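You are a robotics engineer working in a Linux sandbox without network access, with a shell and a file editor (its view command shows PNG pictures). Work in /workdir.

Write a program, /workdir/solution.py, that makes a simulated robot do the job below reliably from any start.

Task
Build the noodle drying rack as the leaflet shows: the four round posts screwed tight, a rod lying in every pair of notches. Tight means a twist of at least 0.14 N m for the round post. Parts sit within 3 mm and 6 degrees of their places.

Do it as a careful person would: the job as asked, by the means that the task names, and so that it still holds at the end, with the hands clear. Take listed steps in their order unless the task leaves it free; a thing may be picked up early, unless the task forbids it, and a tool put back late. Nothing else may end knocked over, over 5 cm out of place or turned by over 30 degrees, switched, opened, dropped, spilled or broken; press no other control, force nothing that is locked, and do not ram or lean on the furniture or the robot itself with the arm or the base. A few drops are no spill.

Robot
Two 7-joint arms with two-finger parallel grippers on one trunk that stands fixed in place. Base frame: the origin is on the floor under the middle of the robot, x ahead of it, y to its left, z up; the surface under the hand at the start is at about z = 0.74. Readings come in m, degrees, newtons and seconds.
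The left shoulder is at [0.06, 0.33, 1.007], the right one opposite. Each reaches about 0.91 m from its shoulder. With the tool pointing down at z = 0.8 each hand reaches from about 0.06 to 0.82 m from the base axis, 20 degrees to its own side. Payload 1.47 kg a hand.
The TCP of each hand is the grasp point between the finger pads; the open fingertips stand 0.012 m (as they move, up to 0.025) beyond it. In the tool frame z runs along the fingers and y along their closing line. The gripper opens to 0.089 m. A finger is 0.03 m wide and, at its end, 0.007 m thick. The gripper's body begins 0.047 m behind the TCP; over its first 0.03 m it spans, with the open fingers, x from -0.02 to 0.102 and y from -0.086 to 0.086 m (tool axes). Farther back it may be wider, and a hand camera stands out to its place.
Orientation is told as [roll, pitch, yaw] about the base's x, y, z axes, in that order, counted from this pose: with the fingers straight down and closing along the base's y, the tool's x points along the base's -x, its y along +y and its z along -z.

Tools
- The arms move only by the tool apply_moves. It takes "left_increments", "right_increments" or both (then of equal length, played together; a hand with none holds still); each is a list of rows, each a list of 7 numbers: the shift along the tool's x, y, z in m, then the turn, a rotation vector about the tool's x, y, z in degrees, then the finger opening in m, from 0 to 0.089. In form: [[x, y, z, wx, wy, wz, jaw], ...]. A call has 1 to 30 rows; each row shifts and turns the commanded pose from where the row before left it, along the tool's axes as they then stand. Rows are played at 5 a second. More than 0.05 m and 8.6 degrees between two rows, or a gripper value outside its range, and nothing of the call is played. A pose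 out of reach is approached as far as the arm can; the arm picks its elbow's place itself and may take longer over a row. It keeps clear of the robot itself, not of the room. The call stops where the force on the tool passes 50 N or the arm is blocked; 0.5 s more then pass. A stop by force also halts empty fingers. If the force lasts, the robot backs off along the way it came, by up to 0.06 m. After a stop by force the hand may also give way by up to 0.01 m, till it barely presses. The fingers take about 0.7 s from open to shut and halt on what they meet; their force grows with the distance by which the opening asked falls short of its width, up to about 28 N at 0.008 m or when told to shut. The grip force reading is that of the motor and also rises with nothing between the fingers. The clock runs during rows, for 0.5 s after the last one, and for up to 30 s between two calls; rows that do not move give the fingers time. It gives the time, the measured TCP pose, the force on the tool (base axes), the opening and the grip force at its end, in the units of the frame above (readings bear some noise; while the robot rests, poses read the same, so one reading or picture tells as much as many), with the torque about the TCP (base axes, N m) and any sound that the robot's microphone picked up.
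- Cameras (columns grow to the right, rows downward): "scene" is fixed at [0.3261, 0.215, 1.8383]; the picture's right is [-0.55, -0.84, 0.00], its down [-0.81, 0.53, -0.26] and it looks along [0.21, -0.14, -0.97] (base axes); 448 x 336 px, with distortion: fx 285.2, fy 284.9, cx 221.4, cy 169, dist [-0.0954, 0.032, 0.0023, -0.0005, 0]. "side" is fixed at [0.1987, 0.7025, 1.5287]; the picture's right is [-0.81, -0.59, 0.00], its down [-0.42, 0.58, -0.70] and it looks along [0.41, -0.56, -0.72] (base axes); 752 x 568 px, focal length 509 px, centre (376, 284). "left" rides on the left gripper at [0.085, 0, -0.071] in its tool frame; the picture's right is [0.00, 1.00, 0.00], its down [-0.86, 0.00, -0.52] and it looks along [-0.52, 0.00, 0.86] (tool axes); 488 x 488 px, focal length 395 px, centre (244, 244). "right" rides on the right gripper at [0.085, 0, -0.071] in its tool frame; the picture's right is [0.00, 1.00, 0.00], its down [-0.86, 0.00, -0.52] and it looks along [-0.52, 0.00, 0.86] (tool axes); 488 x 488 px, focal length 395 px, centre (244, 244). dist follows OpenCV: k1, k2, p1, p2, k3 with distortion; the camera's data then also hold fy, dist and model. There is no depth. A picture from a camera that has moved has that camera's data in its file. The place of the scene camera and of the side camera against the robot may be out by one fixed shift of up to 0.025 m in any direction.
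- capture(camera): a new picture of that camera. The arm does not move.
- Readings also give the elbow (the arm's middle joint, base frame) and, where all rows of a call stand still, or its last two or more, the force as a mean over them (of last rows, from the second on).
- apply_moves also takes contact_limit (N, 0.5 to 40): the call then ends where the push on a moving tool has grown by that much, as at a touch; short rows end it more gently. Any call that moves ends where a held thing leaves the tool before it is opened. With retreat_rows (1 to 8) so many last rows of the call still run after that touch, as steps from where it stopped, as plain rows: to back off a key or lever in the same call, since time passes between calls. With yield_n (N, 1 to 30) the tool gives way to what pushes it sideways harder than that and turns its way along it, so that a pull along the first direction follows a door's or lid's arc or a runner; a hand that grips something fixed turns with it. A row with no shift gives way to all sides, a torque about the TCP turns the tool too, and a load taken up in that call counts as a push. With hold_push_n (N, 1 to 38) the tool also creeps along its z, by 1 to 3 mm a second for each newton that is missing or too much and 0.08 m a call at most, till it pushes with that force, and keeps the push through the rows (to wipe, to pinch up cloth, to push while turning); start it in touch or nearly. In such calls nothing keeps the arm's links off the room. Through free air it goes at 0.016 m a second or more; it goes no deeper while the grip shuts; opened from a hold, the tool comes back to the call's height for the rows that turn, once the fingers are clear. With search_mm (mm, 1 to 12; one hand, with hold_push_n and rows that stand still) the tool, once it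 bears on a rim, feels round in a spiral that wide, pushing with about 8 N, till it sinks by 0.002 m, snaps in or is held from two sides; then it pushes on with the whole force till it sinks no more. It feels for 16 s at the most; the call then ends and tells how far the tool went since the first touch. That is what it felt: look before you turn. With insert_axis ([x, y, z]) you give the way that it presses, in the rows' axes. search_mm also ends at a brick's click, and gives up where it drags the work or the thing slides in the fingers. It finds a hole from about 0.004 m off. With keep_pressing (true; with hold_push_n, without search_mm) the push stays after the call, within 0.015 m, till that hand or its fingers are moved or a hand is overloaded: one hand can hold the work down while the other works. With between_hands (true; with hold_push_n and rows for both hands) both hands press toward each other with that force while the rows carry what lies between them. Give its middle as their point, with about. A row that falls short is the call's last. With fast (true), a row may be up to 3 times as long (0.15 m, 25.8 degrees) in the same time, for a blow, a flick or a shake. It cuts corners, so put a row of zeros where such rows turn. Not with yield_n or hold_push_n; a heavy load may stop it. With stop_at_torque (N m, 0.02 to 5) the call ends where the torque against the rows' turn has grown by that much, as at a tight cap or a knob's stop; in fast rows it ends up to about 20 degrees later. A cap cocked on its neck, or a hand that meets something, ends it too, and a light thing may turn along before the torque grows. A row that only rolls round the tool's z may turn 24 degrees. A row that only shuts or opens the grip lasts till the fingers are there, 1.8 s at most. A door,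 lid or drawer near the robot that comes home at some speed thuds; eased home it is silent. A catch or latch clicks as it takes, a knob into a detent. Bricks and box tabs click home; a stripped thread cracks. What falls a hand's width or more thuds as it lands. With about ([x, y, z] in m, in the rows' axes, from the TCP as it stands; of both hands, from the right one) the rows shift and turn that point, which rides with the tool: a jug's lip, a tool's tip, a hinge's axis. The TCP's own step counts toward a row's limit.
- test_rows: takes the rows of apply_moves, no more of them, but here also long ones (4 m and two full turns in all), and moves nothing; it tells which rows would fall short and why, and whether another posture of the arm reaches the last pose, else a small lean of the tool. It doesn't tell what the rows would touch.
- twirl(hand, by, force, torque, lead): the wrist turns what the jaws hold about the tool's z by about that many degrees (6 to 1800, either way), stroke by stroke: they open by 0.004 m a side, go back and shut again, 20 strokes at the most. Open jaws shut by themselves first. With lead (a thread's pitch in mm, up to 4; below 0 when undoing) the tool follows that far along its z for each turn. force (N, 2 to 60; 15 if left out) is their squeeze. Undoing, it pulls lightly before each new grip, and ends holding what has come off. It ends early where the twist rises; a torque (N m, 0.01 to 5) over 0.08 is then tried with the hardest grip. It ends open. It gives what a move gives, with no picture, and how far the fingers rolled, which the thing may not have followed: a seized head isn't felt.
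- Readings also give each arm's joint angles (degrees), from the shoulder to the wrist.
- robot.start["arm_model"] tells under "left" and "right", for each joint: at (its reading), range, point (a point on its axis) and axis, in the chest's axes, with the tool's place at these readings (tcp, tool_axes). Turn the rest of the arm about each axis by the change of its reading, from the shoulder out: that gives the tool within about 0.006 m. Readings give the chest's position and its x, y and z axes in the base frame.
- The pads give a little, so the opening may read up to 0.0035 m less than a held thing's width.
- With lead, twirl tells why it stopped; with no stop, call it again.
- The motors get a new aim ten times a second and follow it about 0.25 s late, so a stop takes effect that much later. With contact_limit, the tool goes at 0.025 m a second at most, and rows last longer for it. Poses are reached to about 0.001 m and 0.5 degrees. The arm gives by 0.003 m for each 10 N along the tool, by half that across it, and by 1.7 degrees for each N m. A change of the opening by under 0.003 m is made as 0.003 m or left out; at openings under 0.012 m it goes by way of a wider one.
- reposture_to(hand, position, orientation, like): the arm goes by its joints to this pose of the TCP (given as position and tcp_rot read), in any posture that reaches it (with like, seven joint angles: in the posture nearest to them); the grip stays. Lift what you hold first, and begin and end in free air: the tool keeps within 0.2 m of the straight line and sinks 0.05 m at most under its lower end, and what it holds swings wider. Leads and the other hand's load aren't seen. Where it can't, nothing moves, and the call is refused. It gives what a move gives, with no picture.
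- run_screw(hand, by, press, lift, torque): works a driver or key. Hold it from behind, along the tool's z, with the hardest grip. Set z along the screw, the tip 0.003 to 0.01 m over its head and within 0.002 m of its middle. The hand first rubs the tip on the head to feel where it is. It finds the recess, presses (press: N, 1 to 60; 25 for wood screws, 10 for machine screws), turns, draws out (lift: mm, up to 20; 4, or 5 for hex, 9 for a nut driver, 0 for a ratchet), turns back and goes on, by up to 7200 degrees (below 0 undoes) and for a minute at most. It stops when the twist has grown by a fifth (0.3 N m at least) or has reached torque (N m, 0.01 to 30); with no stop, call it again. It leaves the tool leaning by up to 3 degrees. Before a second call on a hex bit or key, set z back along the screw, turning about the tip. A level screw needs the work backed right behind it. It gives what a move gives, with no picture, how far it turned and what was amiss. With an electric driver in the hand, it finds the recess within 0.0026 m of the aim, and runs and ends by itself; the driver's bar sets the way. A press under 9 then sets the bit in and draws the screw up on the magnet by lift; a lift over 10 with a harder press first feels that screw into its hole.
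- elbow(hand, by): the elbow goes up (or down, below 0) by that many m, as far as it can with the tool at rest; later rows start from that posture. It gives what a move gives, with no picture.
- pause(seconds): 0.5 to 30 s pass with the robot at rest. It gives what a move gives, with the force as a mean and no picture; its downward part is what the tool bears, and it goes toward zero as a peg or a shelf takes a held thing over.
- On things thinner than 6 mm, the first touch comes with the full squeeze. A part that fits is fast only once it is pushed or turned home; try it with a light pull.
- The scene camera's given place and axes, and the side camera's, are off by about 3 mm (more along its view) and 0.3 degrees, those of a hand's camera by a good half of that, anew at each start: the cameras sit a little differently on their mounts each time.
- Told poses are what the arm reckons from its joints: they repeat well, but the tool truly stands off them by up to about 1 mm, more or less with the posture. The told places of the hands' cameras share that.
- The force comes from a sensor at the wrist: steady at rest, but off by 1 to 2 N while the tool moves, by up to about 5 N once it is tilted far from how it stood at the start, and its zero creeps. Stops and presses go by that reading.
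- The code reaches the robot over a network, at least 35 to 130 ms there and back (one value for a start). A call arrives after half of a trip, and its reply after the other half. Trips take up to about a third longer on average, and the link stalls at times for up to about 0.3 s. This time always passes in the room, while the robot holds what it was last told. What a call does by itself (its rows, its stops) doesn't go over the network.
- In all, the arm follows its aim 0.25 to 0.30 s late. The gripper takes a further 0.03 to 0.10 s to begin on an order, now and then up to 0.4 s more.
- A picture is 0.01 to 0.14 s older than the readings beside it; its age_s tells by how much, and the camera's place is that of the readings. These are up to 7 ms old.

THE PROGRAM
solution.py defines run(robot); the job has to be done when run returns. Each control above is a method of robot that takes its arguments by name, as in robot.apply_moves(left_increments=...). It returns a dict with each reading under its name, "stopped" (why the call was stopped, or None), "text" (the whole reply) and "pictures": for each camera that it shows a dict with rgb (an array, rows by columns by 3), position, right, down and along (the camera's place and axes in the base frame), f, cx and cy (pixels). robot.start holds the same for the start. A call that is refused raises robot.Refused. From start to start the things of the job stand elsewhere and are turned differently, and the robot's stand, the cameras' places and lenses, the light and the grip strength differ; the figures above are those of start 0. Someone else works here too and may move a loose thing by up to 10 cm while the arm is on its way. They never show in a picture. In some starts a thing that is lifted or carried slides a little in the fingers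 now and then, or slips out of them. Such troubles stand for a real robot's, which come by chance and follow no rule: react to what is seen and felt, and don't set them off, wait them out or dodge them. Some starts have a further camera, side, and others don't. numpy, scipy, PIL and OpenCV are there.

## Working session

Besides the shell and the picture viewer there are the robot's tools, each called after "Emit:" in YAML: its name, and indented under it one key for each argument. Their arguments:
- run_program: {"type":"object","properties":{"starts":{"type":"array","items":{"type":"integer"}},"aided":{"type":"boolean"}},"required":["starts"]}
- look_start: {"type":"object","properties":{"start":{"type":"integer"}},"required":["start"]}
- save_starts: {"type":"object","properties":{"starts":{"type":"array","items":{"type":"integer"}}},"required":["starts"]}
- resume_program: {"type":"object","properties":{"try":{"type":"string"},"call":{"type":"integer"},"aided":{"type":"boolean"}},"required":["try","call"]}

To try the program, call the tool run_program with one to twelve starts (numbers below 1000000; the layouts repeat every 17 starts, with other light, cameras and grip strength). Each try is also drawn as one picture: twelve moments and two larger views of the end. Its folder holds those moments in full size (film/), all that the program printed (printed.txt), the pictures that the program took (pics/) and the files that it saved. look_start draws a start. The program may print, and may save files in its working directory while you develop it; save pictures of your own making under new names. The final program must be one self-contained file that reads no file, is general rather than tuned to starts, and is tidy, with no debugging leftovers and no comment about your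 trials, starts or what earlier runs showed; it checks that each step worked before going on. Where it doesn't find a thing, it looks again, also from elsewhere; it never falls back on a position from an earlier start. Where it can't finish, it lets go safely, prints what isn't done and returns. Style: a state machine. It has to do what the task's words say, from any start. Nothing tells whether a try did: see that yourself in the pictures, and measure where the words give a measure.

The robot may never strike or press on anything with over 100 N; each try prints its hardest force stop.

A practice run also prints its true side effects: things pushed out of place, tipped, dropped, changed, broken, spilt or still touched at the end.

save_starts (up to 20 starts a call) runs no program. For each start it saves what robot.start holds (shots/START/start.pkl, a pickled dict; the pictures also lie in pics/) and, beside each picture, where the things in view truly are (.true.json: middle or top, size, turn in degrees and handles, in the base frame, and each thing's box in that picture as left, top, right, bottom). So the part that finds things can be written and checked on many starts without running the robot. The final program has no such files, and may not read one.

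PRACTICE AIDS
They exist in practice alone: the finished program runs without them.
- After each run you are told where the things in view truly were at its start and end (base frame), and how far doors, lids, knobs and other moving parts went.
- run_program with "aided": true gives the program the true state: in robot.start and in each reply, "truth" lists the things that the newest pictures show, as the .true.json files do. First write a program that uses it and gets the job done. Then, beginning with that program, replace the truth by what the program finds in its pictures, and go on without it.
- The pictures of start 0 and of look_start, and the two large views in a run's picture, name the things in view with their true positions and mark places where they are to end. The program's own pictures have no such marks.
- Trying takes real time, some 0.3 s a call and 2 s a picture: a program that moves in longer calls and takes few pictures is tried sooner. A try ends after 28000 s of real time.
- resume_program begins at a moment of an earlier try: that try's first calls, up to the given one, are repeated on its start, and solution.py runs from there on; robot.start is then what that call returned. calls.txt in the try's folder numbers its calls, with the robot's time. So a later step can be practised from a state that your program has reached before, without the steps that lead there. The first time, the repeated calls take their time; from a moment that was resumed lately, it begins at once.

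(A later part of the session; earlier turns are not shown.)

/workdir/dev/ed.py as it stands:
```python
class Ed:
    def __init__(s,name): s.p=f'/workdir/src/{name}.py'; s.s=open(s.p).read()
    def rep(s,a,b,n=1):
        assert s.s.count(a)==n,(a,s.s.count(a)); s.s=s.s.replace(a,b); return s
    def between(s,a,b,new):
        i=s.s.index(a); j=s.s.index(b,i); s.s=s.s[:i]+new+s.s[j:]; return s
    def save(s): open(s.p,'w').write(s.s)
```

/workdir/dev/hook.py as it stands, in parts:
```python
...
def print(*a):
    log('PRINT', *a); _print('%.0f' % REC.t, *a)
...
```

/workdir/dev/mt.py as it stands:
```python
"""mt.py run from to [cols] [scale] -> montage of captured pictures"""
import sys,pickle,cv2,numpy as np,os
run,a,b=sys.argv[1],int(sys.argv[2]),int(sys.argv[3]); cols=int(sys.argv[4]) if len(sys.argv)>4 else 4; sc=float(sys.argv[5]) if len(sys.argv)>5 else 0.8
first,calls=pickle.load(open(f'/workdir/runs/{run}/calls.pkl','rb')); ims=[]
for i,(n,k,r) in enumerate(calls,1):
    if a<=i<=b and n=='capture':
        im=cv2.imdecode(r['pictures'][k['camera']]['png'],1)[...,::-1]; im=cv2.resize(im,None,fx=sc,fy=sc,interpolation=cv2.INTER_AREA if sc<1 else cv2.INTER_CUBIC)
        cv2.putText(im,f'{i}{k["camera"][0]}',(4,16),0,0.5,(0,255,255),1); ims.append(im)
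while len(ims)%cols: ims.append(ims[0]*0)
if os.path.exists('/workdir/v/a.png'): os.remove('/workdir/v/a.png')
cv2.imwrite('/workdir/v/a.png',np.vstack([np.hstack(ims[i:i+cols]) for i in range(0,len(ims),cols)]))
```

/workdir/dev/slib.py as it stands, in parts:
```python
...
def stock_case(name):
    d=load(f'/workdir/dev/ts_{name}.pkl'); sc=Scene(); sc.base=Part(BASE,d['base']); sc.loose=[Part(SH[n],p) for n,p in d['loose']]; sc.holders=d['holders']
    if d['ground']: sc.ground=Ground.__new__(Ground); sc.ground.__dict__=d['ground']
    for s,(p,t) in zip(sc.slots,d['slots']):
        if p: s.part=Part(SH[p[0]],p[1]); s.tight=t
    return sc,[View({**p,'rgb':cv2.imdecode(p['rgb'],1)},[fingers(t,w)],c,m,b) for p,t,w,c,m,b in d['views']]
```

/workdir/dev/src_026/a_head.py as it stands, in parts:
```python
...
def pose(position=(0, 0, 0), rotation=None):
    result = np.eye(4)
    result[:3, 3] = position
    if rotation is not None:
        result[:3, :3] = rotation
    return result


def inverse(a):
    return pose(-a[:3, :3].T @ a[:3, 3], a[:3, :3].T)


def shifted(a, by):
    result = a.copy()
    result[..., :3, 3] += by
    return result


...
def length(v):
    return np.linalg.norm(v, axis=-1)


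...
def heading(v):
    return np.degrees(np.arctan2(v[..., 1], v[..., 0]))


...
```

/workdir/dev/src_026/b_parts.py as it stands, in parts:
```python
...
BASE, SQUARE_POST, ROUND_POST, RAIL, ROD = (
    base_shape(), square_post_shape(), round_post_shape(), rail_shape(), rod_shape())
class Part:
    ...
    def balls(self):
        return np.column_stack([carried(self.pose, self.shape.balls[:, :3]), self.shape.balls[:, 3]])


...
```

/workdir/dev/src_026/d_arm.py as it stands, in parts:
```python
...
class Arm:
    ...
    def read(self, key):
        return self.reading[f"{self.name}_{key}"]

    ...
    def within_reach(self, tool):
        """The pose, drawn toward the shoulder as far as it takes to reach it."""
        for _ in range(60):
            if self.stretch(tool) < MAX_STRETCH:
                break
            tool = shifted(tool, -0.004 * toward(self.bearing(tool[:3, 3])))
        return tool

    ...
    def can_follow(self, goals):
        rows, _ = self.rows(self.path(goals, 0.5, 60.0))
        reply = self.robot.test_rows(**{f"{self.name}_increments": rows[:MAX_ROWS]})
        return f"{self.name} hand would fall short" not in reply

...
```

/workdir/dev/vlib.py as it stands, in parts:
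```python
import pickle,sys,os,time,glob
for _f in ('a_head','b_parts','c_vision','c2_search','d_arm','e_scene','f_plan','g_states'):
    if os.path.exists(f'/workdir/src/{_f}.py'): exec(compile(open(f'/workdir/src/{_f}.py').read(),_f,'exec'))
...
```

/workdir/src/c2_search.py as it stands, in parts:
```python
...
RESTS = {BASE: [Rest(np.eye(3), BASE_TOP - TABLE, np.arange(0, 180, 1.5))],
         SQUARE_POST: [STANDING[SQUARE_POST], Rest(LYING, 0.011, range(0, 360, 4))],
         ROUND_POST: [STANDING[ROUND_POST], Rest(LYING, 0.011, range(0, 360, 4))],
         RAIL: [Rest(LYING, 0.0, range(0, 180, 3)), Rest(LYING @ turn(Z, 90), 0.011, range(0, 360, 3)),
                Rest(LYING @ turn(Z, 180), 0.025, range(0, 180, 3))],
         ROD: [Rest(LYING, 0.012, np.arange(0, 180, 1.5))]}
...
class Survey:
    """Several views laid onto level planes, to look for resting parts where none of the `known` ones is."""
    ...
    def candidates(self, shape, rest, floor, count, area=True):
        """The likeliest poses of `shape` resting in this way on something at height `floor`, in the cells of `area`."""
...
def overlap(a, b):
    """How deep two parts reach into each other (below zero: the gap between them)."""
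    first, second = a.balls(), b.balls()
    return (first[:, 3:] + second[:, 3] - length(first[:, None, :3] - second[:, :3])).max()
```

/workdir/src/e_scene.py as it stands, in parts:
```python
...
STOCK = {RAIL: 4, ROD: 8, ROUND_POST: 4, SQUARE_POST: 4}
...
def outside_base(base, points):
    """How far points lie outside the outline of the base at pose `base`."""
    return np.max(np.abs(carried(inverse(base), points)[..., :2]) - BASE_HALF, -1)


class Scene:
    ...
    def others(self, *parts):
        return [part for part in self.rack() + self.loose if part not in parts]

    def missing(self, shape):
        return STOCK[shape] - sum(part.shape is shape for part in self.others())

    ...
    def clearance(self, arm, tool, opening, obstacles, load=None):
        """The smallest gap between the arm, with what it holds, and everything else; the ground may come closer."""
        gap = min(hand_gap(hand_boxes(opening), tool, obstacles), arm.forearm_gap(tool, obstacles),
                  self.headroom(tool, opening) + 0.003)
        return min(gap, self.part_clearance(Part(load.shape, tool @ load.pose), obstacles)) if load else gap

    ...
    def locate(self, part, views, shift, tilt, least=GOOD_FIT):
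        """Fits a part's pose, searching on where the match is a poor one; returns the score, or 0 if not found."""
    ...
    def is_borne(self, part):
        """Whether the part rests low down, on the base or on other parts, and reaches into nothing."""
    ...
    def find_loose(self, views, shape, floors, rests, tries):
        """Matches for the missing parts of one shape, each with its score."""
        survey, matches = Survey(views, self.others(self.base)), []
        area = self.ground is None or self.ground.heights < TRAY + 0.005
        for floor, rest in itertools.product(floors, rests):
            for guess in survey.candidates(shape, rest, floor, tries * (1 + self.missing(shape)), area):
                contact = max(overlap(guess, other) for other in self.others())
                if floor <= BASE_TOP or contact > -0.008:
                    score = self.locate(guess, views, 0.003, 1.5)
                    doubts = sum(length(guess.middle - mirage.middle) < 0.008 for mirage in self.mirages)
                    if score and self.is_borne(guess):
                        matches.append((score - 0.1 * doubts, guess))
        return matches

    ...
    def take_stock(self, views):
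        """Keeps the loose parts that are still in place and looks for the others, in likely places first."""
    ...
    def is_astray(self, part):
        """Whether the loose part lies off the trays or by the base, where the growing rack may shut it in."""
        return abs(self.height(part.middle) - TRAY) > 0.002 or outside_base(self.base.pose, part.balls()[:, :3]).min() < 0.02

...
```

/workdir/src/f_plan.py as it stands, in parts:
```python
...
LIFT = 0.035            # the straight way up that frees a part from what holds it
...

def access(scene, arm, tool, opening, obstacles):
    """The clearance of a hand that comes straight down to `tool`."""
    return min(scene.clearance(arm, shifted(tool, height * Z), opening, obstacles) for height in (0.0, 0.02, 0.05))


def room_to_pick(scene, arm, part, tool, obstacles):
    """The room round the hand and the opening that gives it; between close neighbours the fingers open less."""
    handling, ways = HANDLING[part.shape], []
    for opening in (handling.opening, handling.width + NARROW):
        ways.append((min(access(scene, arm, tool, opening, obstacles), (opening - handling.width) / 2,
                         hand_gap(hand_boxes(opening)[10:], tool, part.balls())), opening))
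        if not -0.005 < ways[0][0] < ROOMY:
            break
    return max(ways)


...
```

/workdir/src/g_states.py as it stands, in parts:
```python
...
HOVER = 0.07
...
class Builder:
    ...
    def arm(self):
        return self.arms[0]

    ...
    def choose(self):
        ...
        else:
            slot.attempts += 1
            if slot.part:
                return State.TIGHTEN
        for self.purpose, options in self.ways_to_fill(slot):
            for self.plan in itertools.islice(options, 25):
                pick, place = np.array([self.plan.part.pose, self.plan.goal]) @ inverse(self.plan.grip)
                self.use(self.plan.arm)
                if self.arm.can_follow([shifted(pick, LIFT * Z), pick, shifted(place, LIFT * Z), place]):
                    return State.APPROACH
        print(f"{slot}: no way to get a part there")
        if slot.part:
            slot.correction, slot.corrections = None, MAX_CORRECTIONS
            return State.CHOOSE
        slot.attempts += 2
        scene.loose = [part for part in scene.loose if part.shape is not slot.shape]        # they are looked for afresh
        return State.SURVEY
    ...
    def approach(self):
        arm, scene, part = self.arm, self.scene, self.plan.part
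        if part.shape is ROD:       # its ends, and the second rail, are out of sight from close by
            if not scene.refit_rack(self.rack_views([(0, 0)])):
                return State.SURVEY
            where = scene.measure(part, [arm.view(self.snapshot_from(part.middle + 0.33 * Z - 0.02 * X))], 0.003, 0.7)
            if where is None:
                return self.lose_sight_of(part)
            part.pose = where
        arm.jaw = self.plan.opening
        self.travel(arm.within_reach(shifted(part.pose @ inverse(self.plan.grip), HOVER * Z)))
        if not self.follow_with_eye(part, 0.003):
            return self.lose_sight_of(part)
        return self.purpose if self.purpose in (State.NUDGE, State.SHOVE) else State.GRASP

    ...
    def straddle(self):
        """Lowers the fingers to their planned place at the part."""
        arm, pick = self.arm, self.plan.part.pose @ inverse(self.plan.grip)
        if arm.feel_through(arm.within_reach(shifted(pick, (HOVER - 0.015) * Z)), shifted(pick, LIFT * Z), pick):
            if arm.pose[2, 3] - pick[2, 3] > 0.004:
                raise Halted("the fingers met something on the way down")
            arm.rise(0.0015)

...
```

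```bash
cd /workdir; grep PRINT runs/026_start0/log.txt | cut -c1-170 | tail -32; ls runs/026_start0 runs/026_start0/film; (python3 dev/r2.py 026_start4 880 >/dev/null 2>&1 &)
```

```text
 177   444.4 PRINT DROP rail at [ 0.4657 -0.1923  0.9813] edge 0.298
 178   445.6 PRINT stopped while trying to bring it over its place and look at both: dropped on purpose
 179   446.6 PRINT a rail slipped out of the fingers
 281   619.8 PRINT DROP rod at [ 0.4304 -0.0677  0.991 ] edge 0.298
 282   620.8 PRINT stopped while trying to bring it over its place and look at both: dropped on purpose
 283   621.9 PRINT a rod slipped out of the fingers
 390   812.0 PRINT step 4, rod at [0.0, 0.017, 0.117] on the base: not seated
 395   816.9 PRINT a rod is not where it was seen
 433   868.2 PRINT not found: {'rod': 1}
 470   946.1 PRINT not found: {'rod': 1}
 508  1028.8 PRINT not found: {'rod': 1}
 508  1028.8 PRINT LOST rod
 518  1072.5 PRINT a rod is not where it was seen
 556  1123.1 PRINT not found: {'rod': 1}
 556  1123.1 PRINT LOST rod
 576  1193.2 PRINT step 4, rod at [0.0, 0.017, 0.117] on the base: it does not go in
 581  1205.7 PRINT step 4, rod at [0.0, 0.017, 0.117] on the base: it does not go in
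 586  1218.4 PRINT step 4, rod at [0.0, 0.017, 0.117] on the base: it does not go in
 591  1231.1 PRINT step 4, rod at [0.0, 0.017, 0.117] on the base: it does not go in
 621  1289.0 PRINT step 4, rod at [0.0, 0.017, 0.117] on the base: it does not go in
 626  1301.8 PRINT step 4, rod at [0.0, 0.017, 0.117] on the base: it does not go in
 631  1314.3 PRINT step 4, rod at [0.0, 0.017, 0.117] on the base: it does not go in
 645  1341.8 PRINT not done: step 4, rod at [0.0, 0.017, 0.117] on the base is missing
runs/026_start0:
calls.pkl
calls.txt
film
film.png
log.txt
pics
printed.txt
solution.py

runs/026_start0/film:
00_0s.png
01_39s.png
02_66s.png
03_139s.png
04_208s.png
05_278s.png
06_390s.png
07_518s.png
08_719s.png
09_1062s.png
10_1180s.png
11_1342s.png
```

```bash
cd /workdir; dev/lg 026_start0 323 396 190 | grep -v "apply_moves" | head -70; python3 dev/mt.py 026_start0 383 395 4 1
```

```text
 323 674.3 fit base 8 views 4 score 0.64 4724 at [0.4429 0.0447 0.753 ] d [ 0.4 -0.2 -0.3] [ 0. 0. -0.]
 323 674.3 fit rod 1 views 4 score 0.59 665 at [0.4941 0.0491 0.883 ] d [ 0. -1.9 -0.6] [ 0. 0. -0.]
 323 674.3 fit rod 1 views 4 score 0.59 667 at [0.4942 0.0473 0.8824] d [ 0. -0. -0.] [0. 0. 0.]
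 323 674.3 fit rod 1 views 4 score 0.59 665 at [0.4942 0.0473 0.8824] d [ 0. -0.1 -0. ] [0.1 0. 0. ]
 323 674.3 fit rod 1 views 4 score 0.59 665 at [0.4942 0.0472 0.8824] d [ 0. -0. -0.] [0. 0. 0.]
 323 674.3 fit rail 1 views 10 score 0.73 1341 at [ 0.4475 -0.3096 0.7602] d [-0.2 -0.1 -0.4] [-0.1 0.6 -0. ]
 323 674.3 fit rail 1 views 10 score 0.71 1561 at [ 0.4474 -0.3697 0.76 ] d [ 0. 0.2 -0.2] [-0.2 -0.2 -0. ]
 323 674.3 fit rod 1 views 6 score 0.83 768 at [0.5041 0.3764 0.763 ] d [-0.5 -0.2 -0.5] [0. 0.2 0. ]
 323 674.3 fit rod 1 views 6 score 0.83 768 at [0.5036 0.3762 0.7625] d [-0. 0. -0.] [0. 0. 0.]
 323 674.3 fit rod 1 views 6 score 0.83 790 at [0.504 0.3443 0.7629] d [-0.4 -0.1 -0.4] [0. 0.2 0. ]
 323 674.3 fit rod 1 views 6 score 0.83 790 at [0.5036 0.3442 0.7625] d [-0. 0. -0.] [0. 0. 0.]
 323 674.3 fit rod 1 views 6 score 0.82 793 at [0.504 0.3123 0.7628] d [-0.5 -0.1 -0.4] [0. 0.1 0. ]
 323 674.3 fit rod 1 views 6 score 0.82 793 at [0.5035 0.3122 0.7624] d [-0. -0. -0.] [0. 0. 0.]
 323 674.3 fit rod 1 views 6 score 0.82 586 at [0.504 0.4084 0.7631] d [-0.5 -0.2 -0.5] [0. 0.2 0. ]
 323 674.3 fit rod 1 views 6 score 0.82 586 at [0.5036 0.4082 0.7626] d [-0. 0. -0.] [0. 0. 0.]
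 323 674.3 fit rod 1 views 6 score 0.83 569 at [0.5041 0.4404 0.7631] d [-0.5 -0.2 -0.6] [0. 0.2 0. ]
 323 674.3 fit rod 1 views 6 score 0.83 569 at [0.5036 0.4402 0.7625] d [-0. 0. -0.] [0. 0. 0.]
 323 674.3 fit rod 1 views 6 score 0.82 474 at [0.504 0.4724 0.7631] d [-0.4 -0.2 -0.6] [0. 0.2 0. ]
 323 674.3 fit rod 1 views 6 score 0.82 474 at [0.5037 0.4722 0.7624] d [-0. 0. -0.] [0. 0. 0.]
 323 674.3 fit round post 1 views 10 score 0.86 290 at [ 0.5893 -0.3095 0.8123] d [-0.2 -0.1 -0.5] [ 0.1 -0. 0. ]
 323 674.3 fit round post 1 views 10 score 0.78 372 at [ 0.5891 -0.2497 0.8125] d [-0. 0.3 0. ] [-0. -0. -0.]
 323 674.3 fit round post 1 views 10 score 0.77 441 at [ 0.5892 -0.1897 0.8123] d [-0.2 0.4 -0.1] [ 0.1 -0.1 0. ]
 323 674.3 fit round post 1 views 10 score 0.81 316 at [ 0.5894 -0.3694 0.8123] d [-0. 0. -0.2] [ 0.1 -0. 0. ]
 323 674.3 fit rod 1 views 10 score 0.15 859 at [0.4603 0.0461 0.883 ] d [-0.1 -1.3 -1.1] [-0.8 -0.1 0. ]
 323 674.3 fit rod 1 views 10 score 0.17 839 at [0.4601 0.0448 0.8819] d [ 0.5 -5.9 -0. ] [0. 0. 0.]
 323 674.3 fit rod 1 views 10 score 0.20 862 at [0.4264 0.043 0.883 ] d [ 0.6 -0.4 -3. ] [0.1 0. 0.2]
 323 674.3 fit rod 1 views 10 score 0.21 838 at [0.427 0.0426 0.88 ] d [ 0.7 -6.9 -0.1] [0. 0. 0.]
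 323 674.3 fit rod 1 views 10 score 0.26 875 at [0.4277 0.0358 0.8799] d [ 3.3 -0.5 0. ] [ 3.3 0.3 -3.2]
 323 674.3 fit rod 1 views 10 score 0.26 870 at [0.431 0.0353 0.8799] d [-0.1 0.1 0.1] [ 0.5 0. -0. ]
 323 674.3 fit rod 1 views 10 score 0.18 847 at [0.3925 0.0399 0.883 ] d [-0.3 1.8 -1.8] [-0.4 -0. -0.2]
 323 674.3 fit rod 1 views 10 score 0.19 847 at [0.3922 0.0417 0.8812] d [-0. 0.1 -0.1] [0. 0. 0.]
 323 674.3 searched rod [0.747] 4s [np.float64(0.6)]
 323 674.3 found rod [0.5495 0.0484 0.7514] axis [-0.091 0.9958 -0.0078] x [-0.0007 0.0078 1. ] 0.60
 323 674.3 SHIFT_BASE right step 4 rod at [0.0 -0.017 0.117]
 323 674.3 CHOOSE right step 4 rod at [0.0 -0.017 0.117]
 324 674.3 APPROACH right step 4 rod at [0.0 -0.051 0.117]
 324 674.3 plan right [0.4943 0.0472 0.883 ] cost 0.7 lean [0. 0.] [0. 0.] grip [0. 0. 0.014] ADJUST
 325 683.7 r 3 p [0.3756 0.0286 1.1032] [0.0 28.1 -156.9] F [0.1 -1.0 -0.2] T [0.14 0.01 0.06] w 0.0889 j [45 8 36] 
 326 683.7 fit base 8 views 1 score 0.70 1482 at [0.4433 0.0445 0.753 ] d [-0.6 0.5 0.2] [0. 0. 0.]
 327 685.8 r 2 p [0.4346 0.0323 1.1105] [0.1 28.0 -158.6] F [0.1 -0.4 0.0] T [0.07 0.02 0.03] w 0.0889 j [42 5 33] 
 328 685.8 fit rod 1 views 1 score 0.63 238 at [0.4937 0.0477 0.883 ] d [ 0.6 -0.7 -0.2] [-0. 0. -0.1]
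 329 689.5 r 14 p [0.4936 0.0472 0.9672] [-0.2 0.2 -84.8] F [0.1 -0.5 0.0] T [0.09 0.03 0.0] w 0.0206 j [ 37 5 -53] 
 330 689.5 fit rod 1 views 1 score 0.75 154 at [0.4943 0.047 0.8828] d [-0.3 0.1 -0.1] [-0.2 -0. -0.1]
 330 689.5 GRASP right step 4 rod at [0.0 -0.051 0.117]
 331 694.1 r 19 p [0.4937 0.047 0.8968] [0.1 -0.1 -84.8] F [0.1 -0.4 0.3] T [0.07 0.02 0.0] w 0.0206 j [ 37 5 -52] cl4.0 
 332 694.1 fit rod 1 views 1 score 0.85 82 at [0.494 0.047 0.8828] d [-0.1 -0. 0. ] [0.1 0. 0.1]
 333 696.1 r 1 p [0.4947 0.047 0.8973] [0.2 -0.1 -84.8] F [-0.3 0.3 1.7] T [-0.11 0.02 -0.02] w 0.0112 j [ 36 5 -52] 
 333 696.1 ADJUST right step 4 rod at [0.0 -0.051 0.117]
 334 697.1 r 2 p [0.4943 0.0483 0.8978] [0.1 -0.1 -84.8] F [0.2 -0.2 0.2] T [0.03 0.03 0.0] w 0.0112 j [ 37 5 -52] cl6.0 
 335 698.5 r 3 p [0.4943 0.0484 0.8979] [0.2 -0.1 -84.8] F [0.1 -0.3 0.2] T [0.05 0.01 0.0] w 0.0213 j [ 37 5 -52] 
 336 700.0 r 4 p [0.494 0.0484 0.9283] [0.2 -0.1 -84.8] F [0.3 -0.2 -0.1] T [0.05 0.05 -0.01] w 0.0213 j [ 36 6 -52] 
 337 701.4 r 4 p [0.4941 0.0488 0.973] [0.2 -0.1 -84.8] F [-0.1 -0.3 0.2] T [0.06 0.0 -0.01] w 0.0213 j [ 36 6 -52] 
 337 701.4 CHECK right step 4 rod at [0.0 -0.051 0.117]
 338 701.4 fit rod 1 views 1 score 0.78 154 at [0.4935 0.0483 0.8828] d [ 0.2 0.3 -0.1] [-0.1 -0. -0.2]
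 338 701.4 CHOOSE right step 4 rod at [0.0 -0.051 0.117]
 339 714.0 r 18 p [0.3614 -0.4705 1.1125] [-5.2 14.2 159.3] F [-0.1 -0.7 0.4] T [0.12 0.01 0.01] w 0.0889 j [ 2 -21 6] 
 340 715.3 reposture right [0.3616 -0.47 1.1124] [-5.0 14.2 159.5] [-26.5 -39.0 -2.2 130.9 5.7 74.8 -9.4] 
 341 715.3 APPROACH left step 4 rod at [0.0 -0.017 0.117]
 341 715.3 plan left [0.5035 0.3122 0.7624] cost 3.2 lean [-0. -0.] [-0.0009 0.0095] grip [0. 0. 0.014] CARRY
 342 719.2 l 12 p [0.3738 0.0601 1.1044] [0.3 28.2 160.7] F [1.3 -0.6 -0.1] T [0.08 0.15 0.01] w 0.0889 j [-5 38 2] 
 343 721.7 reposture left [0.3739 0.0606 1.104] [0.6 28.3 160.9] [38.1 -32.8 6.2 134.0 -9.5 52.8 28.9] 
 344 721.7 fit base 8 views 1 score 0.75 1483 at [0.4427 0.045 0.753 ] d [ 0.3 -0.5 -0.3] [ 0. 0. -0.1]
 345 724.4 l 9 p [0.4416 0.3136 0.9911] [-0.3 27.8 178.5] F [1.4 -0.1 -0.5] T [0.02 0.12 0.02] w 0.0889 j [ 20 -17 17] 
 346 724.4 fit rod 1 views 1 score 0.84 228 at [0.5035 0.3122 0.7624] d [ 0.4 0.2 -0.3] [0. 0. 0.]
 347 726.2 l 5 p [0.505 0.3121 0.847] [-0.2 0.1 179.8] F [1.3 -0.2 -0.5] T [0.05 0.17 0.0] w 0.0213 j [ 28 -26 -1] 
 348 726.2 fit rod 1 views 1 score 0.90 154 at [0.5039 0.3124 0.7621] d [ 0.4 -0.3 0.2] [ 0. 0.1 -0. ]
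 348 726.2 GRASP left step 4 rod at [0.0 -0.017 0.117]
 349 730.8 l 19 p [0.5042 0.3118 0.7768] [0.2 -0.2 -179.8] F [1.3 -0.5 -0.4] T [0.07 0.18 0.0] w 0.0213 j [ 26 -23 -6] cl4.0 
 350 730.8 fit rod 1 views 1 score 0.96 78 at [0.5039 0.3121 0.7623] d [0. 0.2 0.3] [-0. -0.1 0. ]
 351 732.0 l 1 p [0.5041 0.3119 0.7765] [0.2 -0.2 -179.8] F [1.3 -0.2 -0.4] T [0.04 0.17 0.0] w 0.0115 j [ 26 -23 -6] 
```

View /workdir/v/a.png

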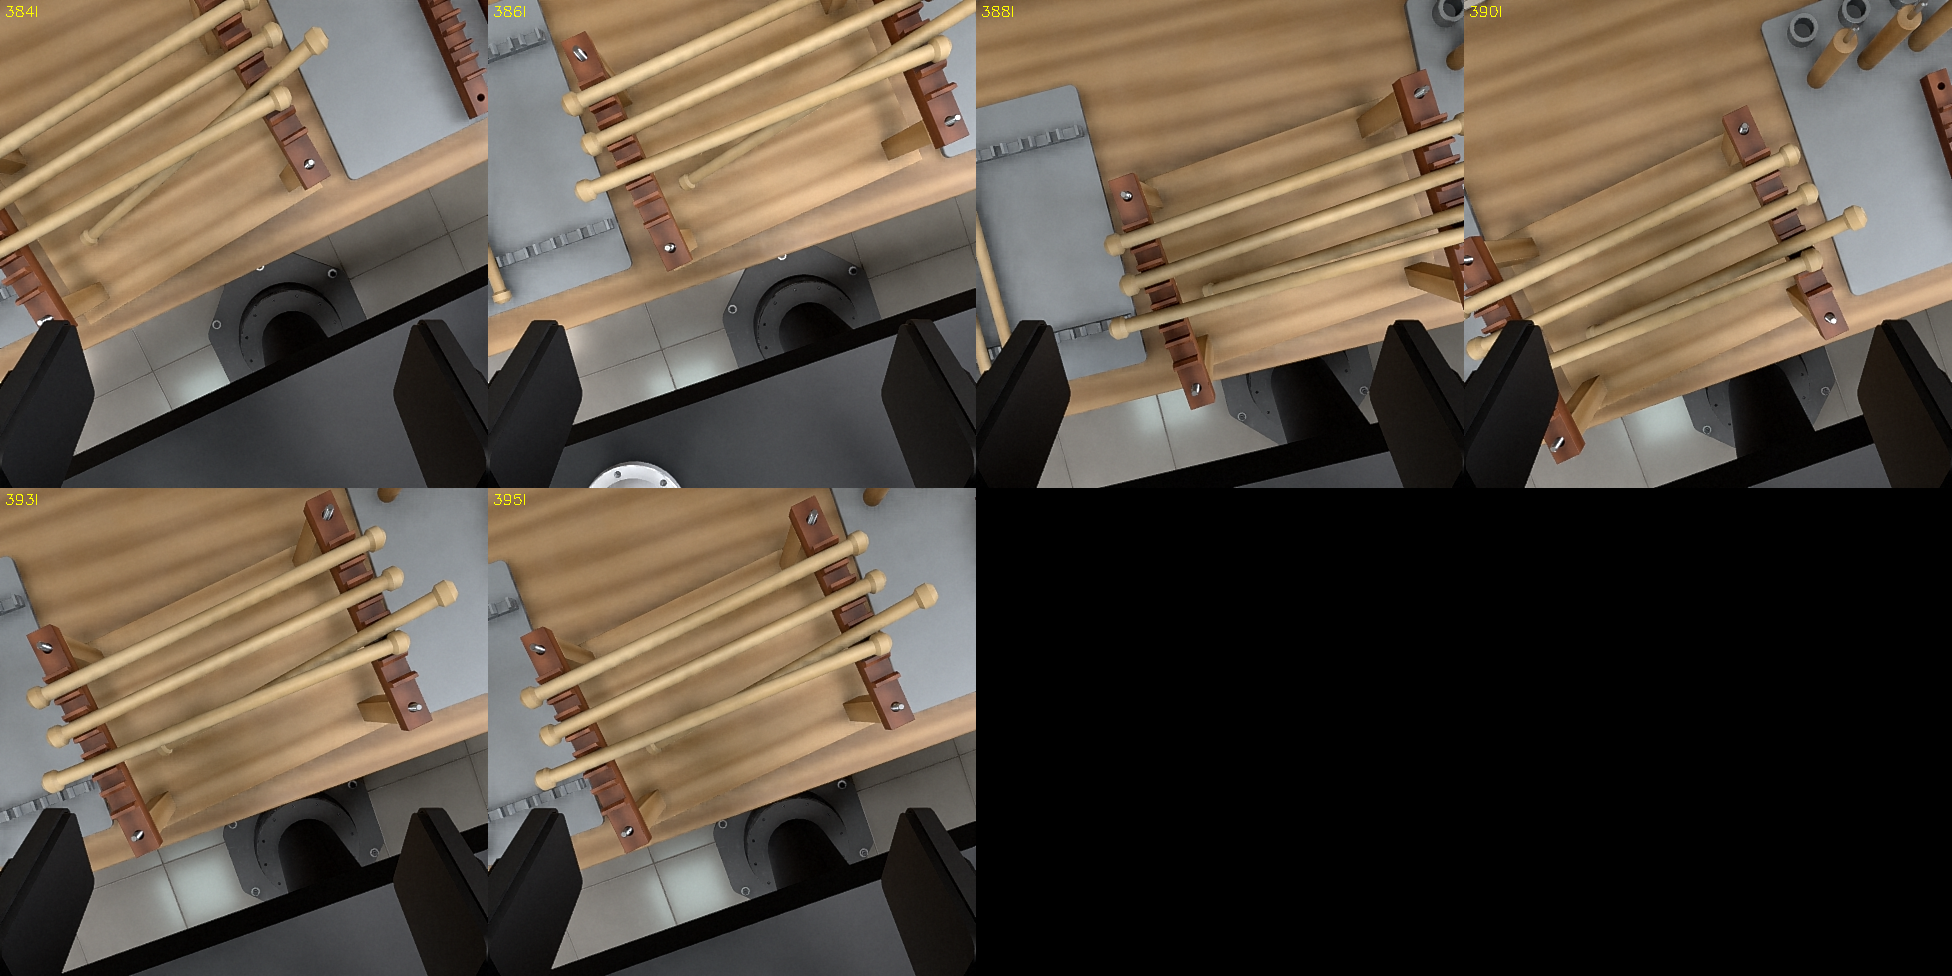

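```bash
cd /workdir; cat > /tmp/e.py <<'EOF'
exec(open('/workdir/dev/ed.py').read())
Ed('e_scene').rep('''                    if score and self.is_borne(guess):
''','''                    doubts += np.median(np.abs(outside_base(self.base.pose, guess.balls()[:, :3]))) < 0.016     # its rim looks alike
                    if score and self.is_borne(guess):
''').save()
EOF
python3 /tmp/e.py; cat > dev/u6.py <<'EOF'
exec(open('/workdir/dev/slib.py').read())
for name in sys.argv[1:]:
    sc,views=stock_case(name); t=time.time(); before=list(sc.loose)
    M=[]; ad=sc.admit
    def admit(m,l): M[:]=m; ad(m,l)
    sc.admit=admit
    sc.take_stock(views)
    print(f'{name} {time.time()-t:.0f}s miss {[sc.missing(k) for k in STOCK]}')
    for s,p in sorted(M,key=lambda m:-m[0])[:5]: print('    %.2f'%s,p.shape.name,p.middle,p.pose[:3,2],'ADMITTED' if p in sc.loose else '',flush=True)
    pickle.dump(dict(base=sc.base.pose,loose=[(p.shape.name,p.pose) for p in sc.loose],slots=[(s.part and (s.part.shape.name,s.part.pose),s.tight) for s in sc.slots],holders=sc.holders,ground=sc.ground.__dict__),open(f"dev/sc_{name}.pkl","wb"))
EOF
python3 dev/u6.py 026_start0_323 026_start1_1494 026_start0_433; ls dev/ts_026_start4*
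```

```text
026_start0_323 94s miss [0, 0, 0, 0]
    0.60 rod [ 0.4279 -0.0032  0.8474] [-0.1244  0.8643 -0.4874] ADMITTED
    0.60 rod [ 0.4278 -0.0032  0.8474] [-0.1244  0.8646 -0.4869] 
    0.60 rod [ 0.4278 -0.0033  0.8474] [-0.1243  0.8646 -0.4869] 
    0.60 rod [ 0.4278 -0.0033  0.8474] [-0.1243  0.8646 -0.4868] 
    0.57 rod [ 0.4277 -0.0019  0.8486] [-0.1252  0.8764 -0.465 ] 
026_start1_1494 7s miss [0, 0, 0, 0]
    0.60 rod [0.6327 0.0911 0.7498] [-0.9837  0.1795 -0.006 ] ADMITTED
    0.36 rod [0.7074 0.077  0.7519] [-0.9842  0.1769 -0.0106] 
    0.36 rod [0.7083 0.0771 0.751 ] [-0.9839  0.1783 -0.0146] 
026_start0_433 87s miss [0, 1, 0, 0]
dev/ts_026_start4_213.pkl
dev/ts_026_start4_51.pkl
dev/ts_026_start4_511.pkl
dev/ts_026_start4_625.pkl
dev/ts_026_start4_826.pkl
```

```bash
cd /workdir; dev/lg 026_start0 384 396 190 | grep -E "fit|PRINT|plan" | head -30; dev/lg 026_start0 508 519 190 | grep -E "found|PRINT|plan|views 1 " | head -30; timeout 300 python3 dev/sim.py 026_start0_323 5; python3 dev/u6.py 026_start4_826; python3 dev/mt.py 026_start4 820 833 4 1
```

```text
 390 812.0 fit base 10 views 4 score 0.60 5902 at [0.4429 0.0446 0.753 ] d [ 0.1 -0.2 -0.1] [0. 0. 0.1]
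 390 812.0 fit rod 1 views 4 score 0.29 732 at [0.4262 0.0429 0.883 ] d [ 0.5 0.1 -2. ] [-0.8 -0.1 0.2]
 390 812.0 fit rod 1 views 4 score 0.29 730 at [0.4268 0.043 0.881 ] d [ 0. 0.1 -0.1] [0. 0. 0.]
 390 812.0 fit rod 1 views 4 score 0.40 749 at [0.4268 0.043 0.881 ] d [4.6 0.8 3.7] [ 1.2 0.1 -2.8]
 390 812.0 fit rod 1 views 4 score 0.40 749 at [0.4314 0.0438 0.8847] d [ 0. -0.1 0.1] [ 0. 0. -0.]
 390 812.0 PRINT step 4 rod at [0.0 0.017 0.117]: not seated
 390 812.0 fit rod 1 views 4 score 0.64 663 at [0.4601 0.046 0.883 ] d [-0.6 -1.3 -1.3] [-0.1 -0. -0.1]
 390 812.0 fit rod 1 views 4 score 0.64 663 at [0.4594 0.0447 0.8817] d [ 0. -0. -0.1] [0. 0. 0.]
 390 812.0 fit rod 1 views 4 score 0.64 663 at [0.4594 0.0446 0.8816] d [ 0. -0. 0.] [0. 0. 0.]
 390 812.0 fit rod 1 views 4 score 0.64 663 at [0.4594 0.0446 0.8816] d [ 0. 0. -0.] [0. 0. 0.]
 390 812.0 fit rod 1 views 4 score 0.71 639 at [0.4939 0.0476 0.8828] d [-0.1 0.5 -0.6] [ 0.4 0. -0.1]
 390 812.0 fit rod 1 views 4 score 0.71 639 at [0.4938 0.0481 0.8822] d [ 0. 0. -0.] [0. 0. 0.]
 391 812.0 plan left [0.4314 0.0438 0.8847] cost 1.4 lean [14.9837 0.6921] [ 0.0306 -0.41 ] grip [-0. 0. 0.014] CARRY
 393 815.0 fit base 9 views 1 score 0.70 1649 at [0.4431 0.0444 0.753 ] d [ 0.2 0.1 -0.6] [0. 0. 0.]
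 395 816.9 fit rod 1 views 1 score 0.31 230 at [0.4316 0.0439 0.8847] d [-1.6 -0.6 0.2] [ 0. 0. -0.6]
 395 816.9 PRINT a rod is not where it was seen
 508 1028.8 found rod [0.427 0.0011 0.8472] axis [-0.1299 0.8788 -0.4592] x [-0.0597 0.4553 0.8883] 0.48
 508 1028.8 PRINT not found: {'rod': 1}
 508 1028.8 PRINT LOST rod
 511 1063.8 plan left [0.427 0.0011 0.8472] cost 2.7 lean [ 16.5417 -11.1351] [-0.8045 13.1346] grip [0. 0. 0.014] CARRY
 514 1068.5 fit base 9 views 1 score 0.70 1674 at [0.4432 0.0441 0.753 ] d [-0.3 0.3 -0.2] [ 0. 0. -0.]
 516 1069.8 fit rod 1 views 1 score 0.51 229 at [0.4266 0.0014 0.8472] d [-0.9 5.7 -0.6] [-0.2 -0. -0. ]
 518 1072.5 fit rod 1 views 1 score 0.33 54 at [0.4257 0.0071 0.8466] d [-4.8 -1.7 -0.1] [0. 0. 3.2]
 518 1072.5 PRINT a rod is not where it was seen
[('rod', [0.428, -0.003, 0.847], [-0.12, 0.86, -0.49])] [0, 0, 0, 0]
4 CARRY right rod [ 0.428 -0.003  0.847] -> [0.426 0.043 0.883] lean 15 0s
4 CARRY left rod [0.503 0.312 0.762] -> [0.46  0.046 0.883] lean 0 1s
4 CARRY left rod [0.504 0.344 0.762] -> [0.393 0.04  0.883] lean 0 1s
5 CARRY right round post [ 0.589 -0.189  0.812] -> [0.517 0.177 0.94 ] lean 8 1s
026_start4_826 39s miss [0, 0, 0, 0]
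    0.73 rail [ 0.5004 -0.051   0.8271] [-0.4984 -0.5582 -0.6634] ADMITTED
    0.68 rail [ 0.5004 -0.051   0.8269] [-0.4992 -0.5595 -0.6616] 
```

View /workdir/v/a.png

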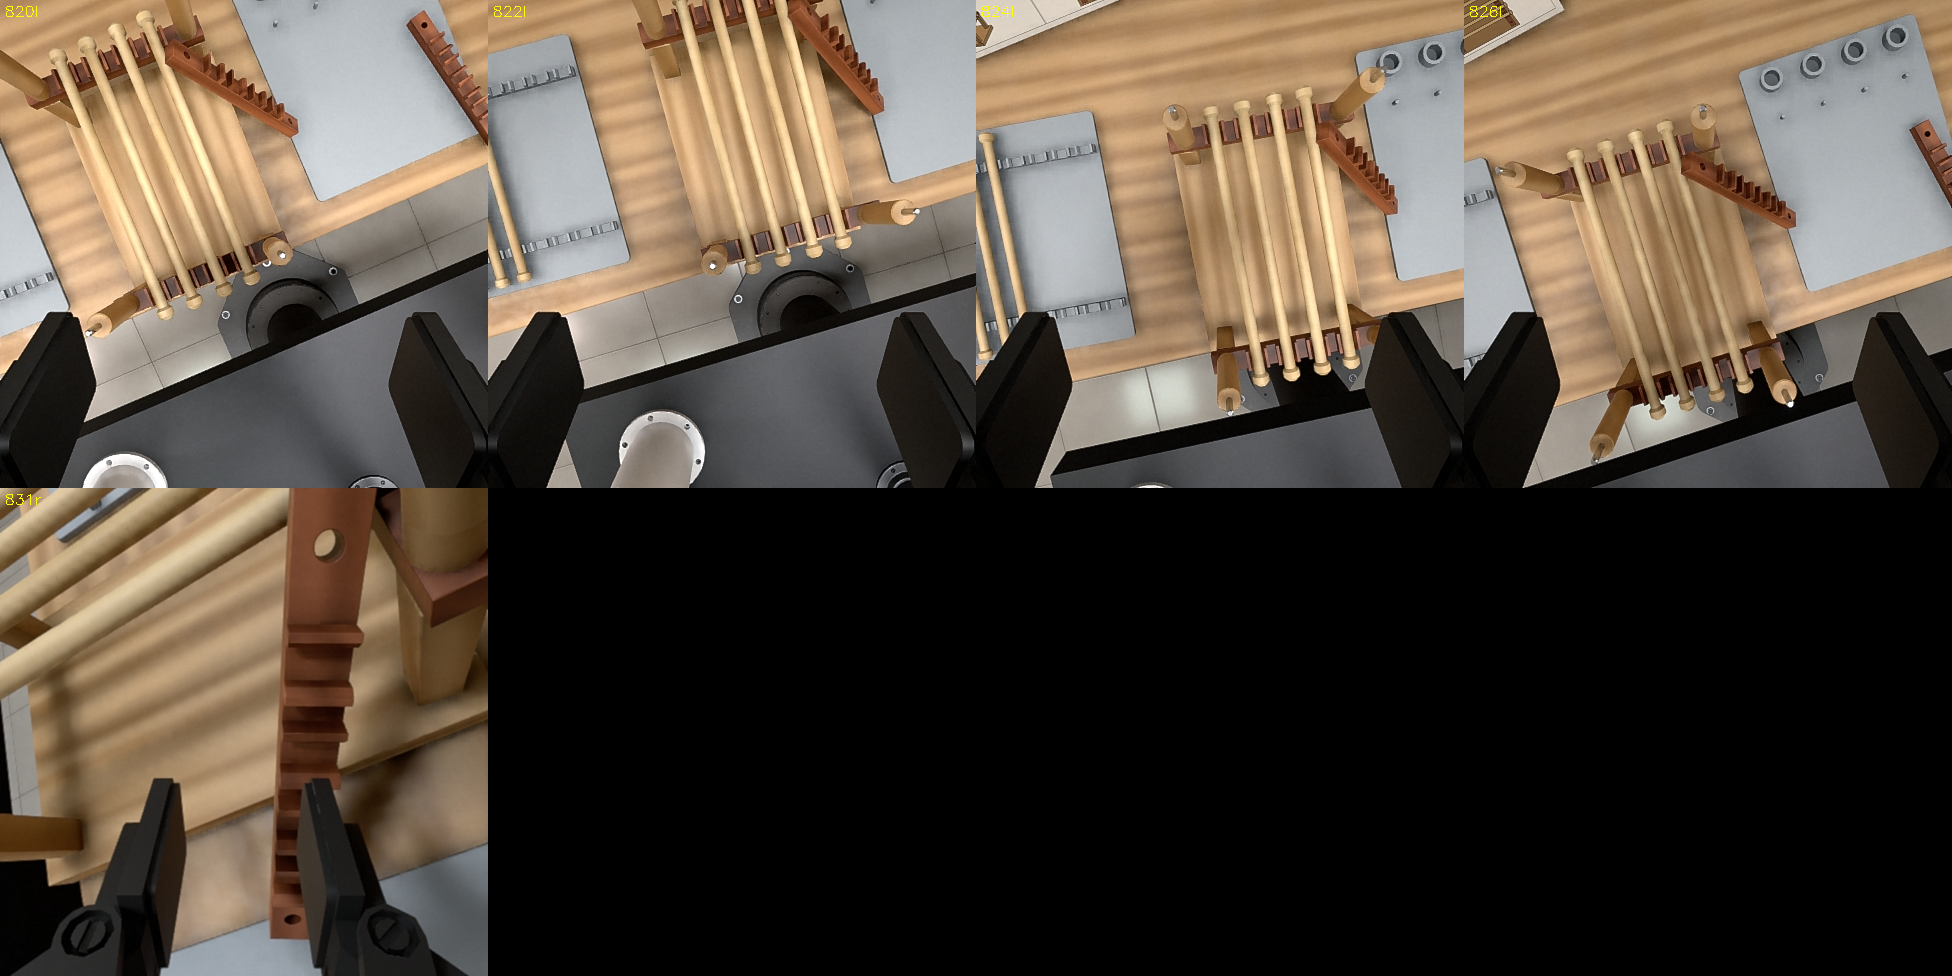

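```bash
cd /workdir; cat > /tmp/e.py <<'EOF'
exec(open('/workdir/dev/ed.py').read())
Ed('f_plan').between("def access(","def room_to_pick",'''def poised(tool, height=LIFT):
    """The pose at this height over `tool` from which the fingers slide onto a part, even if they close on a slant."""
    return shifted(tool, height * Z - LIFT * tool[2, 1] * tool[:3, 1])


def access(scene, arm, tool, opening, obstacles):
    """The clearance of a hand on its way to `tool` and straight up from there."""
    way = [shifted(tool, height * Z) for height in (0.0, 0.02, 0.05)] + [poised(tool)] * (abs(tool[2, 1]) > 0.1)
    return min(scene.clearance(arm, step, opening, obstacles) for step in way)


''').save()
Ed('g_states').rep("arm.within_reach(shifted(part.pose @ inverse(self.plan.grip), HOVER * Z))","arm.within_reach(poised(part.pose @ inverse(self.plan.grip), HOVER))").rep("arm.within_reach(shifted(pick, (HOVER - 0.015) * Z)), shifted(pick, LIFT * Z), pick)","arm.within_reach(poised(pick, HOVER - 0.015)), poised(pick), pick)").rep("self.arm.can_follow([shifted(pick, LIFT * Z), pick,","self.arm.can_follow([poised(pick), pick,").save()
EOF
python3 /tmp/e.py; sed -i 's/\[poised(tool)\] \* (abs(tool\[2, 1\]) > 0.1)/[poised(tool)] * int(abs(tool[2, 1]) > 0.1)/' src/f_plan.py; timeout 200 python3 dev/sim.py 026_start4_826 3; python3 - <<'EOF'
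exec(open('/workdir/dev/slib.py').read())
sc,views=stock_case('026_start0_433')
print([(p.shape.name,p.middle) for p in sc.loose if sc.is_astray(p)],[sc.missing(k) for k in STOCK])
survey=Survey(views,sc.others(sc.base))
for floor in (0.883,0.876):
  for g in survey.candidates(ROD,RESTS[ROD][0],floor,9):
    m=g.middle; h=heading(g.pose[:3,2]); s=sc.locate(g,views,0.003,1.5,0.2)
    print(floor,m,round(h,1),'->',g.middle,g.pose[:3,2],'%.2f'%s, sc.is_borne(g))
EOF
```

```text
[('rail', [0.5, -0.051, 0.827], [-0.5, -0.56, -0.66])] [0, 0, 0, 0]
6 CARRY right rail [ 0.5   -0.051  0.827] -> [0.573 0.068 0.983] lean 50 0s
6 CARRY right rail [ 0.421 -0.337  0.759] -> [0.323 0.075 0.983] lean 0 0s
7 CARRY left rod [0.513 0.429 0.763] -> [0.447 0.02  0.994] lean 0 0s
[('rod', array([0.5494, 0.0484, 0.7514]))] [0, 1, 0, 0]
0.883 [0.418 0.048 0.895] 93.0 -> [0.4187 0.0486 0.8885] [-0.0351  0.9987 -0.0378] 0.54 False
0.883 [0.432 0.008 0.895] 96.0 -> [0.4207 0.0119 0.8927] [-0.0399  0.9976 -0.0573] 0.43 False
0.883 [0.518 0.04  0.895] 94.5 -> [0.518 0.04  0.895] [-0.0785  0.9969  0.    ] 0.00 True
0.883 [0.432 0.036 0.895] 88.5 -> [0.4313 0.0355 0.8884] [-0.0347  0.9988 -0.0331] 0.38 False
0.883 [0.416 0.06  0.895] 91.5 -> [0.4182 0.0619 0.888 ] [-0.0355  0.9986 -0.0401] 0.61 False
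0.883 [ 0.588 -0.1    0.895] 0.0 -> [ 0.5877 -0.1018  0.892 ] [ 1.      0.0019 -0.0032] 0.25 True
0.883 [0.532 0.036 0.895] 97.5 -> [0.532 0.036 0.895] [-0.1305  0.9914  0.    ] 0.00 True
0.883 [0.766 0.266 0.895] 91.5 -> [0.766 0.266 0.895] [-0.0262  0.9997  0.    ] 0.00 False
0.883 [0.766 0.252 0.895] 91.5 -> [0.766 0.252 0.895] [-0.0262  0.9997  0.    ] 0.00 False
0.876 [0.42  0.034 0.888] 93.0 -> [0.4191 0.0349 0.8889] [-0.0343  0.9988 -0.0353] 0.51 False
0.876 [0.418 0.046 0.888] 93.0 -> [0.4187 0.0486 0.8885] [-0.0351  0.9987 -0.0377] 0.54 False
0.876 [0.418 0.074 0.888] 93.0 -> [0.4177 0.0739 0.8875] [-0.0348  0.9988 -0.0334] 0.55 False
0.876 [0.418 0.06  0.888] 93.0 -> [0.4182 0.0619 0.888 ] [-0.0355  0.9985 -0.0406] 0.61 False
0.876 [0.43  0.01  0.888] 93.0 -> [0.4321 0.0123 0.8889] [-0.0346  0.9985 -0.0413] 0.37 False
0.876 [0.416 0.098 0.888] 93.0 -> [0.4174 0.0841 0.887 ] [-0.0344  0.9989 -0.0325] 0.50 False
0.876 [0.518 0.038 0.888] 94.5 -> [0.4941 0.046  0.8824] [-0.0884  0.9958 -0.0238] 0.54 False
0.876 [0.766 0.256 0.888] 91.5 -> [0.766 0.256 0.888] [-0.0262  0.9997  0.    ] 0.00 False
0.876 [ 0.432 -0.026  0.888] 97.5 -> [ 0.4328 -0.0075  0.8898] [-0.0377  0.9978 -0.055 ] 0.33 True
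```

```bash
cd /workdir; cat > /tmp/e.py <<'EOF'
exec(open('/workdir/dev/ed.py').read())
Ed('c2_search').rep('''    return (first[:, 3:] + second[:, 3] - length(first[:, None, :3] - second[:, :3])).max()
''','''    depth = (first[:, 3:] + second[:, 3] - length(first[:, None, :3] - second[:, :3])).max()
    return depth - np.clip(depth, 0.0, 0.009) if {a.shape, b.shape} == {ROD, RAIL} else depth      # a rod fits between teeth
''').save()
EOF
python3 /tmp/e.py; python3 dev/u6.py 026_start0_433 026_start0_470; timeout 300 python3 dev/sim.py 026_start0_433 6; python3 dev/p2.py 1 5 9 15
```

```text
026_start0_433 17s miss [0, 0, 0, 0]
    0.61 rod [0.4182 0.0619 0.888 ] [-0.0355  0.9986 -0.0401] ADMITTED
    0.54 rod [0.4187 0.0486 0.8885] [-0.0351  0.9987 -0.0378] 
026_start0_470 94s miss [0, 0, 0, 0]
    0.65 rod [0.4257 0.0076 0.8432] [-0.1304  0.8799 -0.4569] ADMITTED
    0.64 rod [0.4258 0.0075 0.8431] [-0.1303  0.8801 -0.4566] 
    0.64 rod [0.4258 0.0075 0.8431] [-0.1303  0.8801 -0.4566] 
    0.64 rod [0.4258 0.0075 0.8431] [-0.1303  0.8801 -0.4565] 
    0.64 rod [0.4258 0.0072 0.8428] [-0.1308  0.8816 -0.4535] 
[('rod', [0.549, 0.047, 0.749], [-0.09, 1.0, -0.01]), ('rod', [0.418, 0.062, 0.888], [-0.04, 1.0, -0.04])] [0, 0, 0, 0]
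4 CARRY right rod [0.418 0.062 0.888] -> [0.426 0.043 0.883] lean 0 1s
4 CARRY left rod [0.504 0.376 0.762] -> [0.392 0.04  0.883] lean 0 1s
5 CARRY right round post [ 0.589 -0.189  0.813] -> [0.516 0.177 0.94 ] lean 8 1s
5 CARRY right round post [ 0.589 -0.249  0.812] -> [0.347 0.161 0.94 ] lean 0 1s
 NONE step 6, rail at [0.125, 0.0, 0.206] on the base [array([ 0.564, -0.541,  0.751])]
  detour ('right', array([ 0.696, -0.616,  0.746])) 0.2115023136138916
1  2:r22/22 2:r15/15 2:r15/15 2:r15/16 3:r15/15 3:r0/0 4:l0/0(0.15) 4:l0/0(0.18) 4:l0/0(0.22) 4:l0/0(0.25) 5:r30/30 5:r8/8 5:r8/8 5:r8/8 6:r22/22 7:l0/0(0.28) 7:l8/8(0.31) 7:l8/8(0.34) 7:l8/17(0.38)
 NONE step 6, rail at [0.125, 0.0, 0.206] on the base [array([ 0.569, -0.543,  0.752])]
  detour ('right', array([ 0.624, -0.616,  0.746])) 0.26626062393188477
5  2:r0/0 2:r0/0 2:r8/8 2:r0/1 3:r0/0 3:r0/0 4:l0/15(0.15) 4:l0/0(0.18) 4:l0/0(0.21) 4:l0/0(0.24) 5:r0/0 5:r0/0 5:r15/15 5:r0/0 6:r2/0 7:l0/15(0.28) 7:l0/15(0.31) 7:l0/0(0.34) 7:l0/0(0.41)
9  2:r15/15 2:r15/15 2:r15/15 2:r30/30 3:r0/0 3:r8/8 4:l8/7(0.20) 4:l0/0(0.23) 4:l0/0(0.26) 4:l0/0(0.29) 5:r8/8 5:r8/8 5:r8/8 5:r30/30 6:r0/0 6:r16/18 7:l8/17(0.33) 7:l8/8(0.36) 7:l8/8(0.39) 7:l8/8(0.42)
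 nudge left [0.614 0.168 0.75 ] [-0.    -0.012  0.   ] [-0. -0.] [-0.075  -0.      0.0289] 0.6616153717041016
15  2:r8/7 2:r8/8 2:r8/8 2:r8/7 3:r1/0 3:r0/0 4:l0/0(0.23) 4:l0/0(0.16) 4:l0/0(0.26) 4:l0/0(0.29) 5:r1/1 5:r0/0 5:r15/15 5:r0/0 6:r1/0 6:r2/1 7:l0/0(0.33) 7:l0/0(0.36) 7:l0/0(0.39) 7:l0/0(0.42)
```

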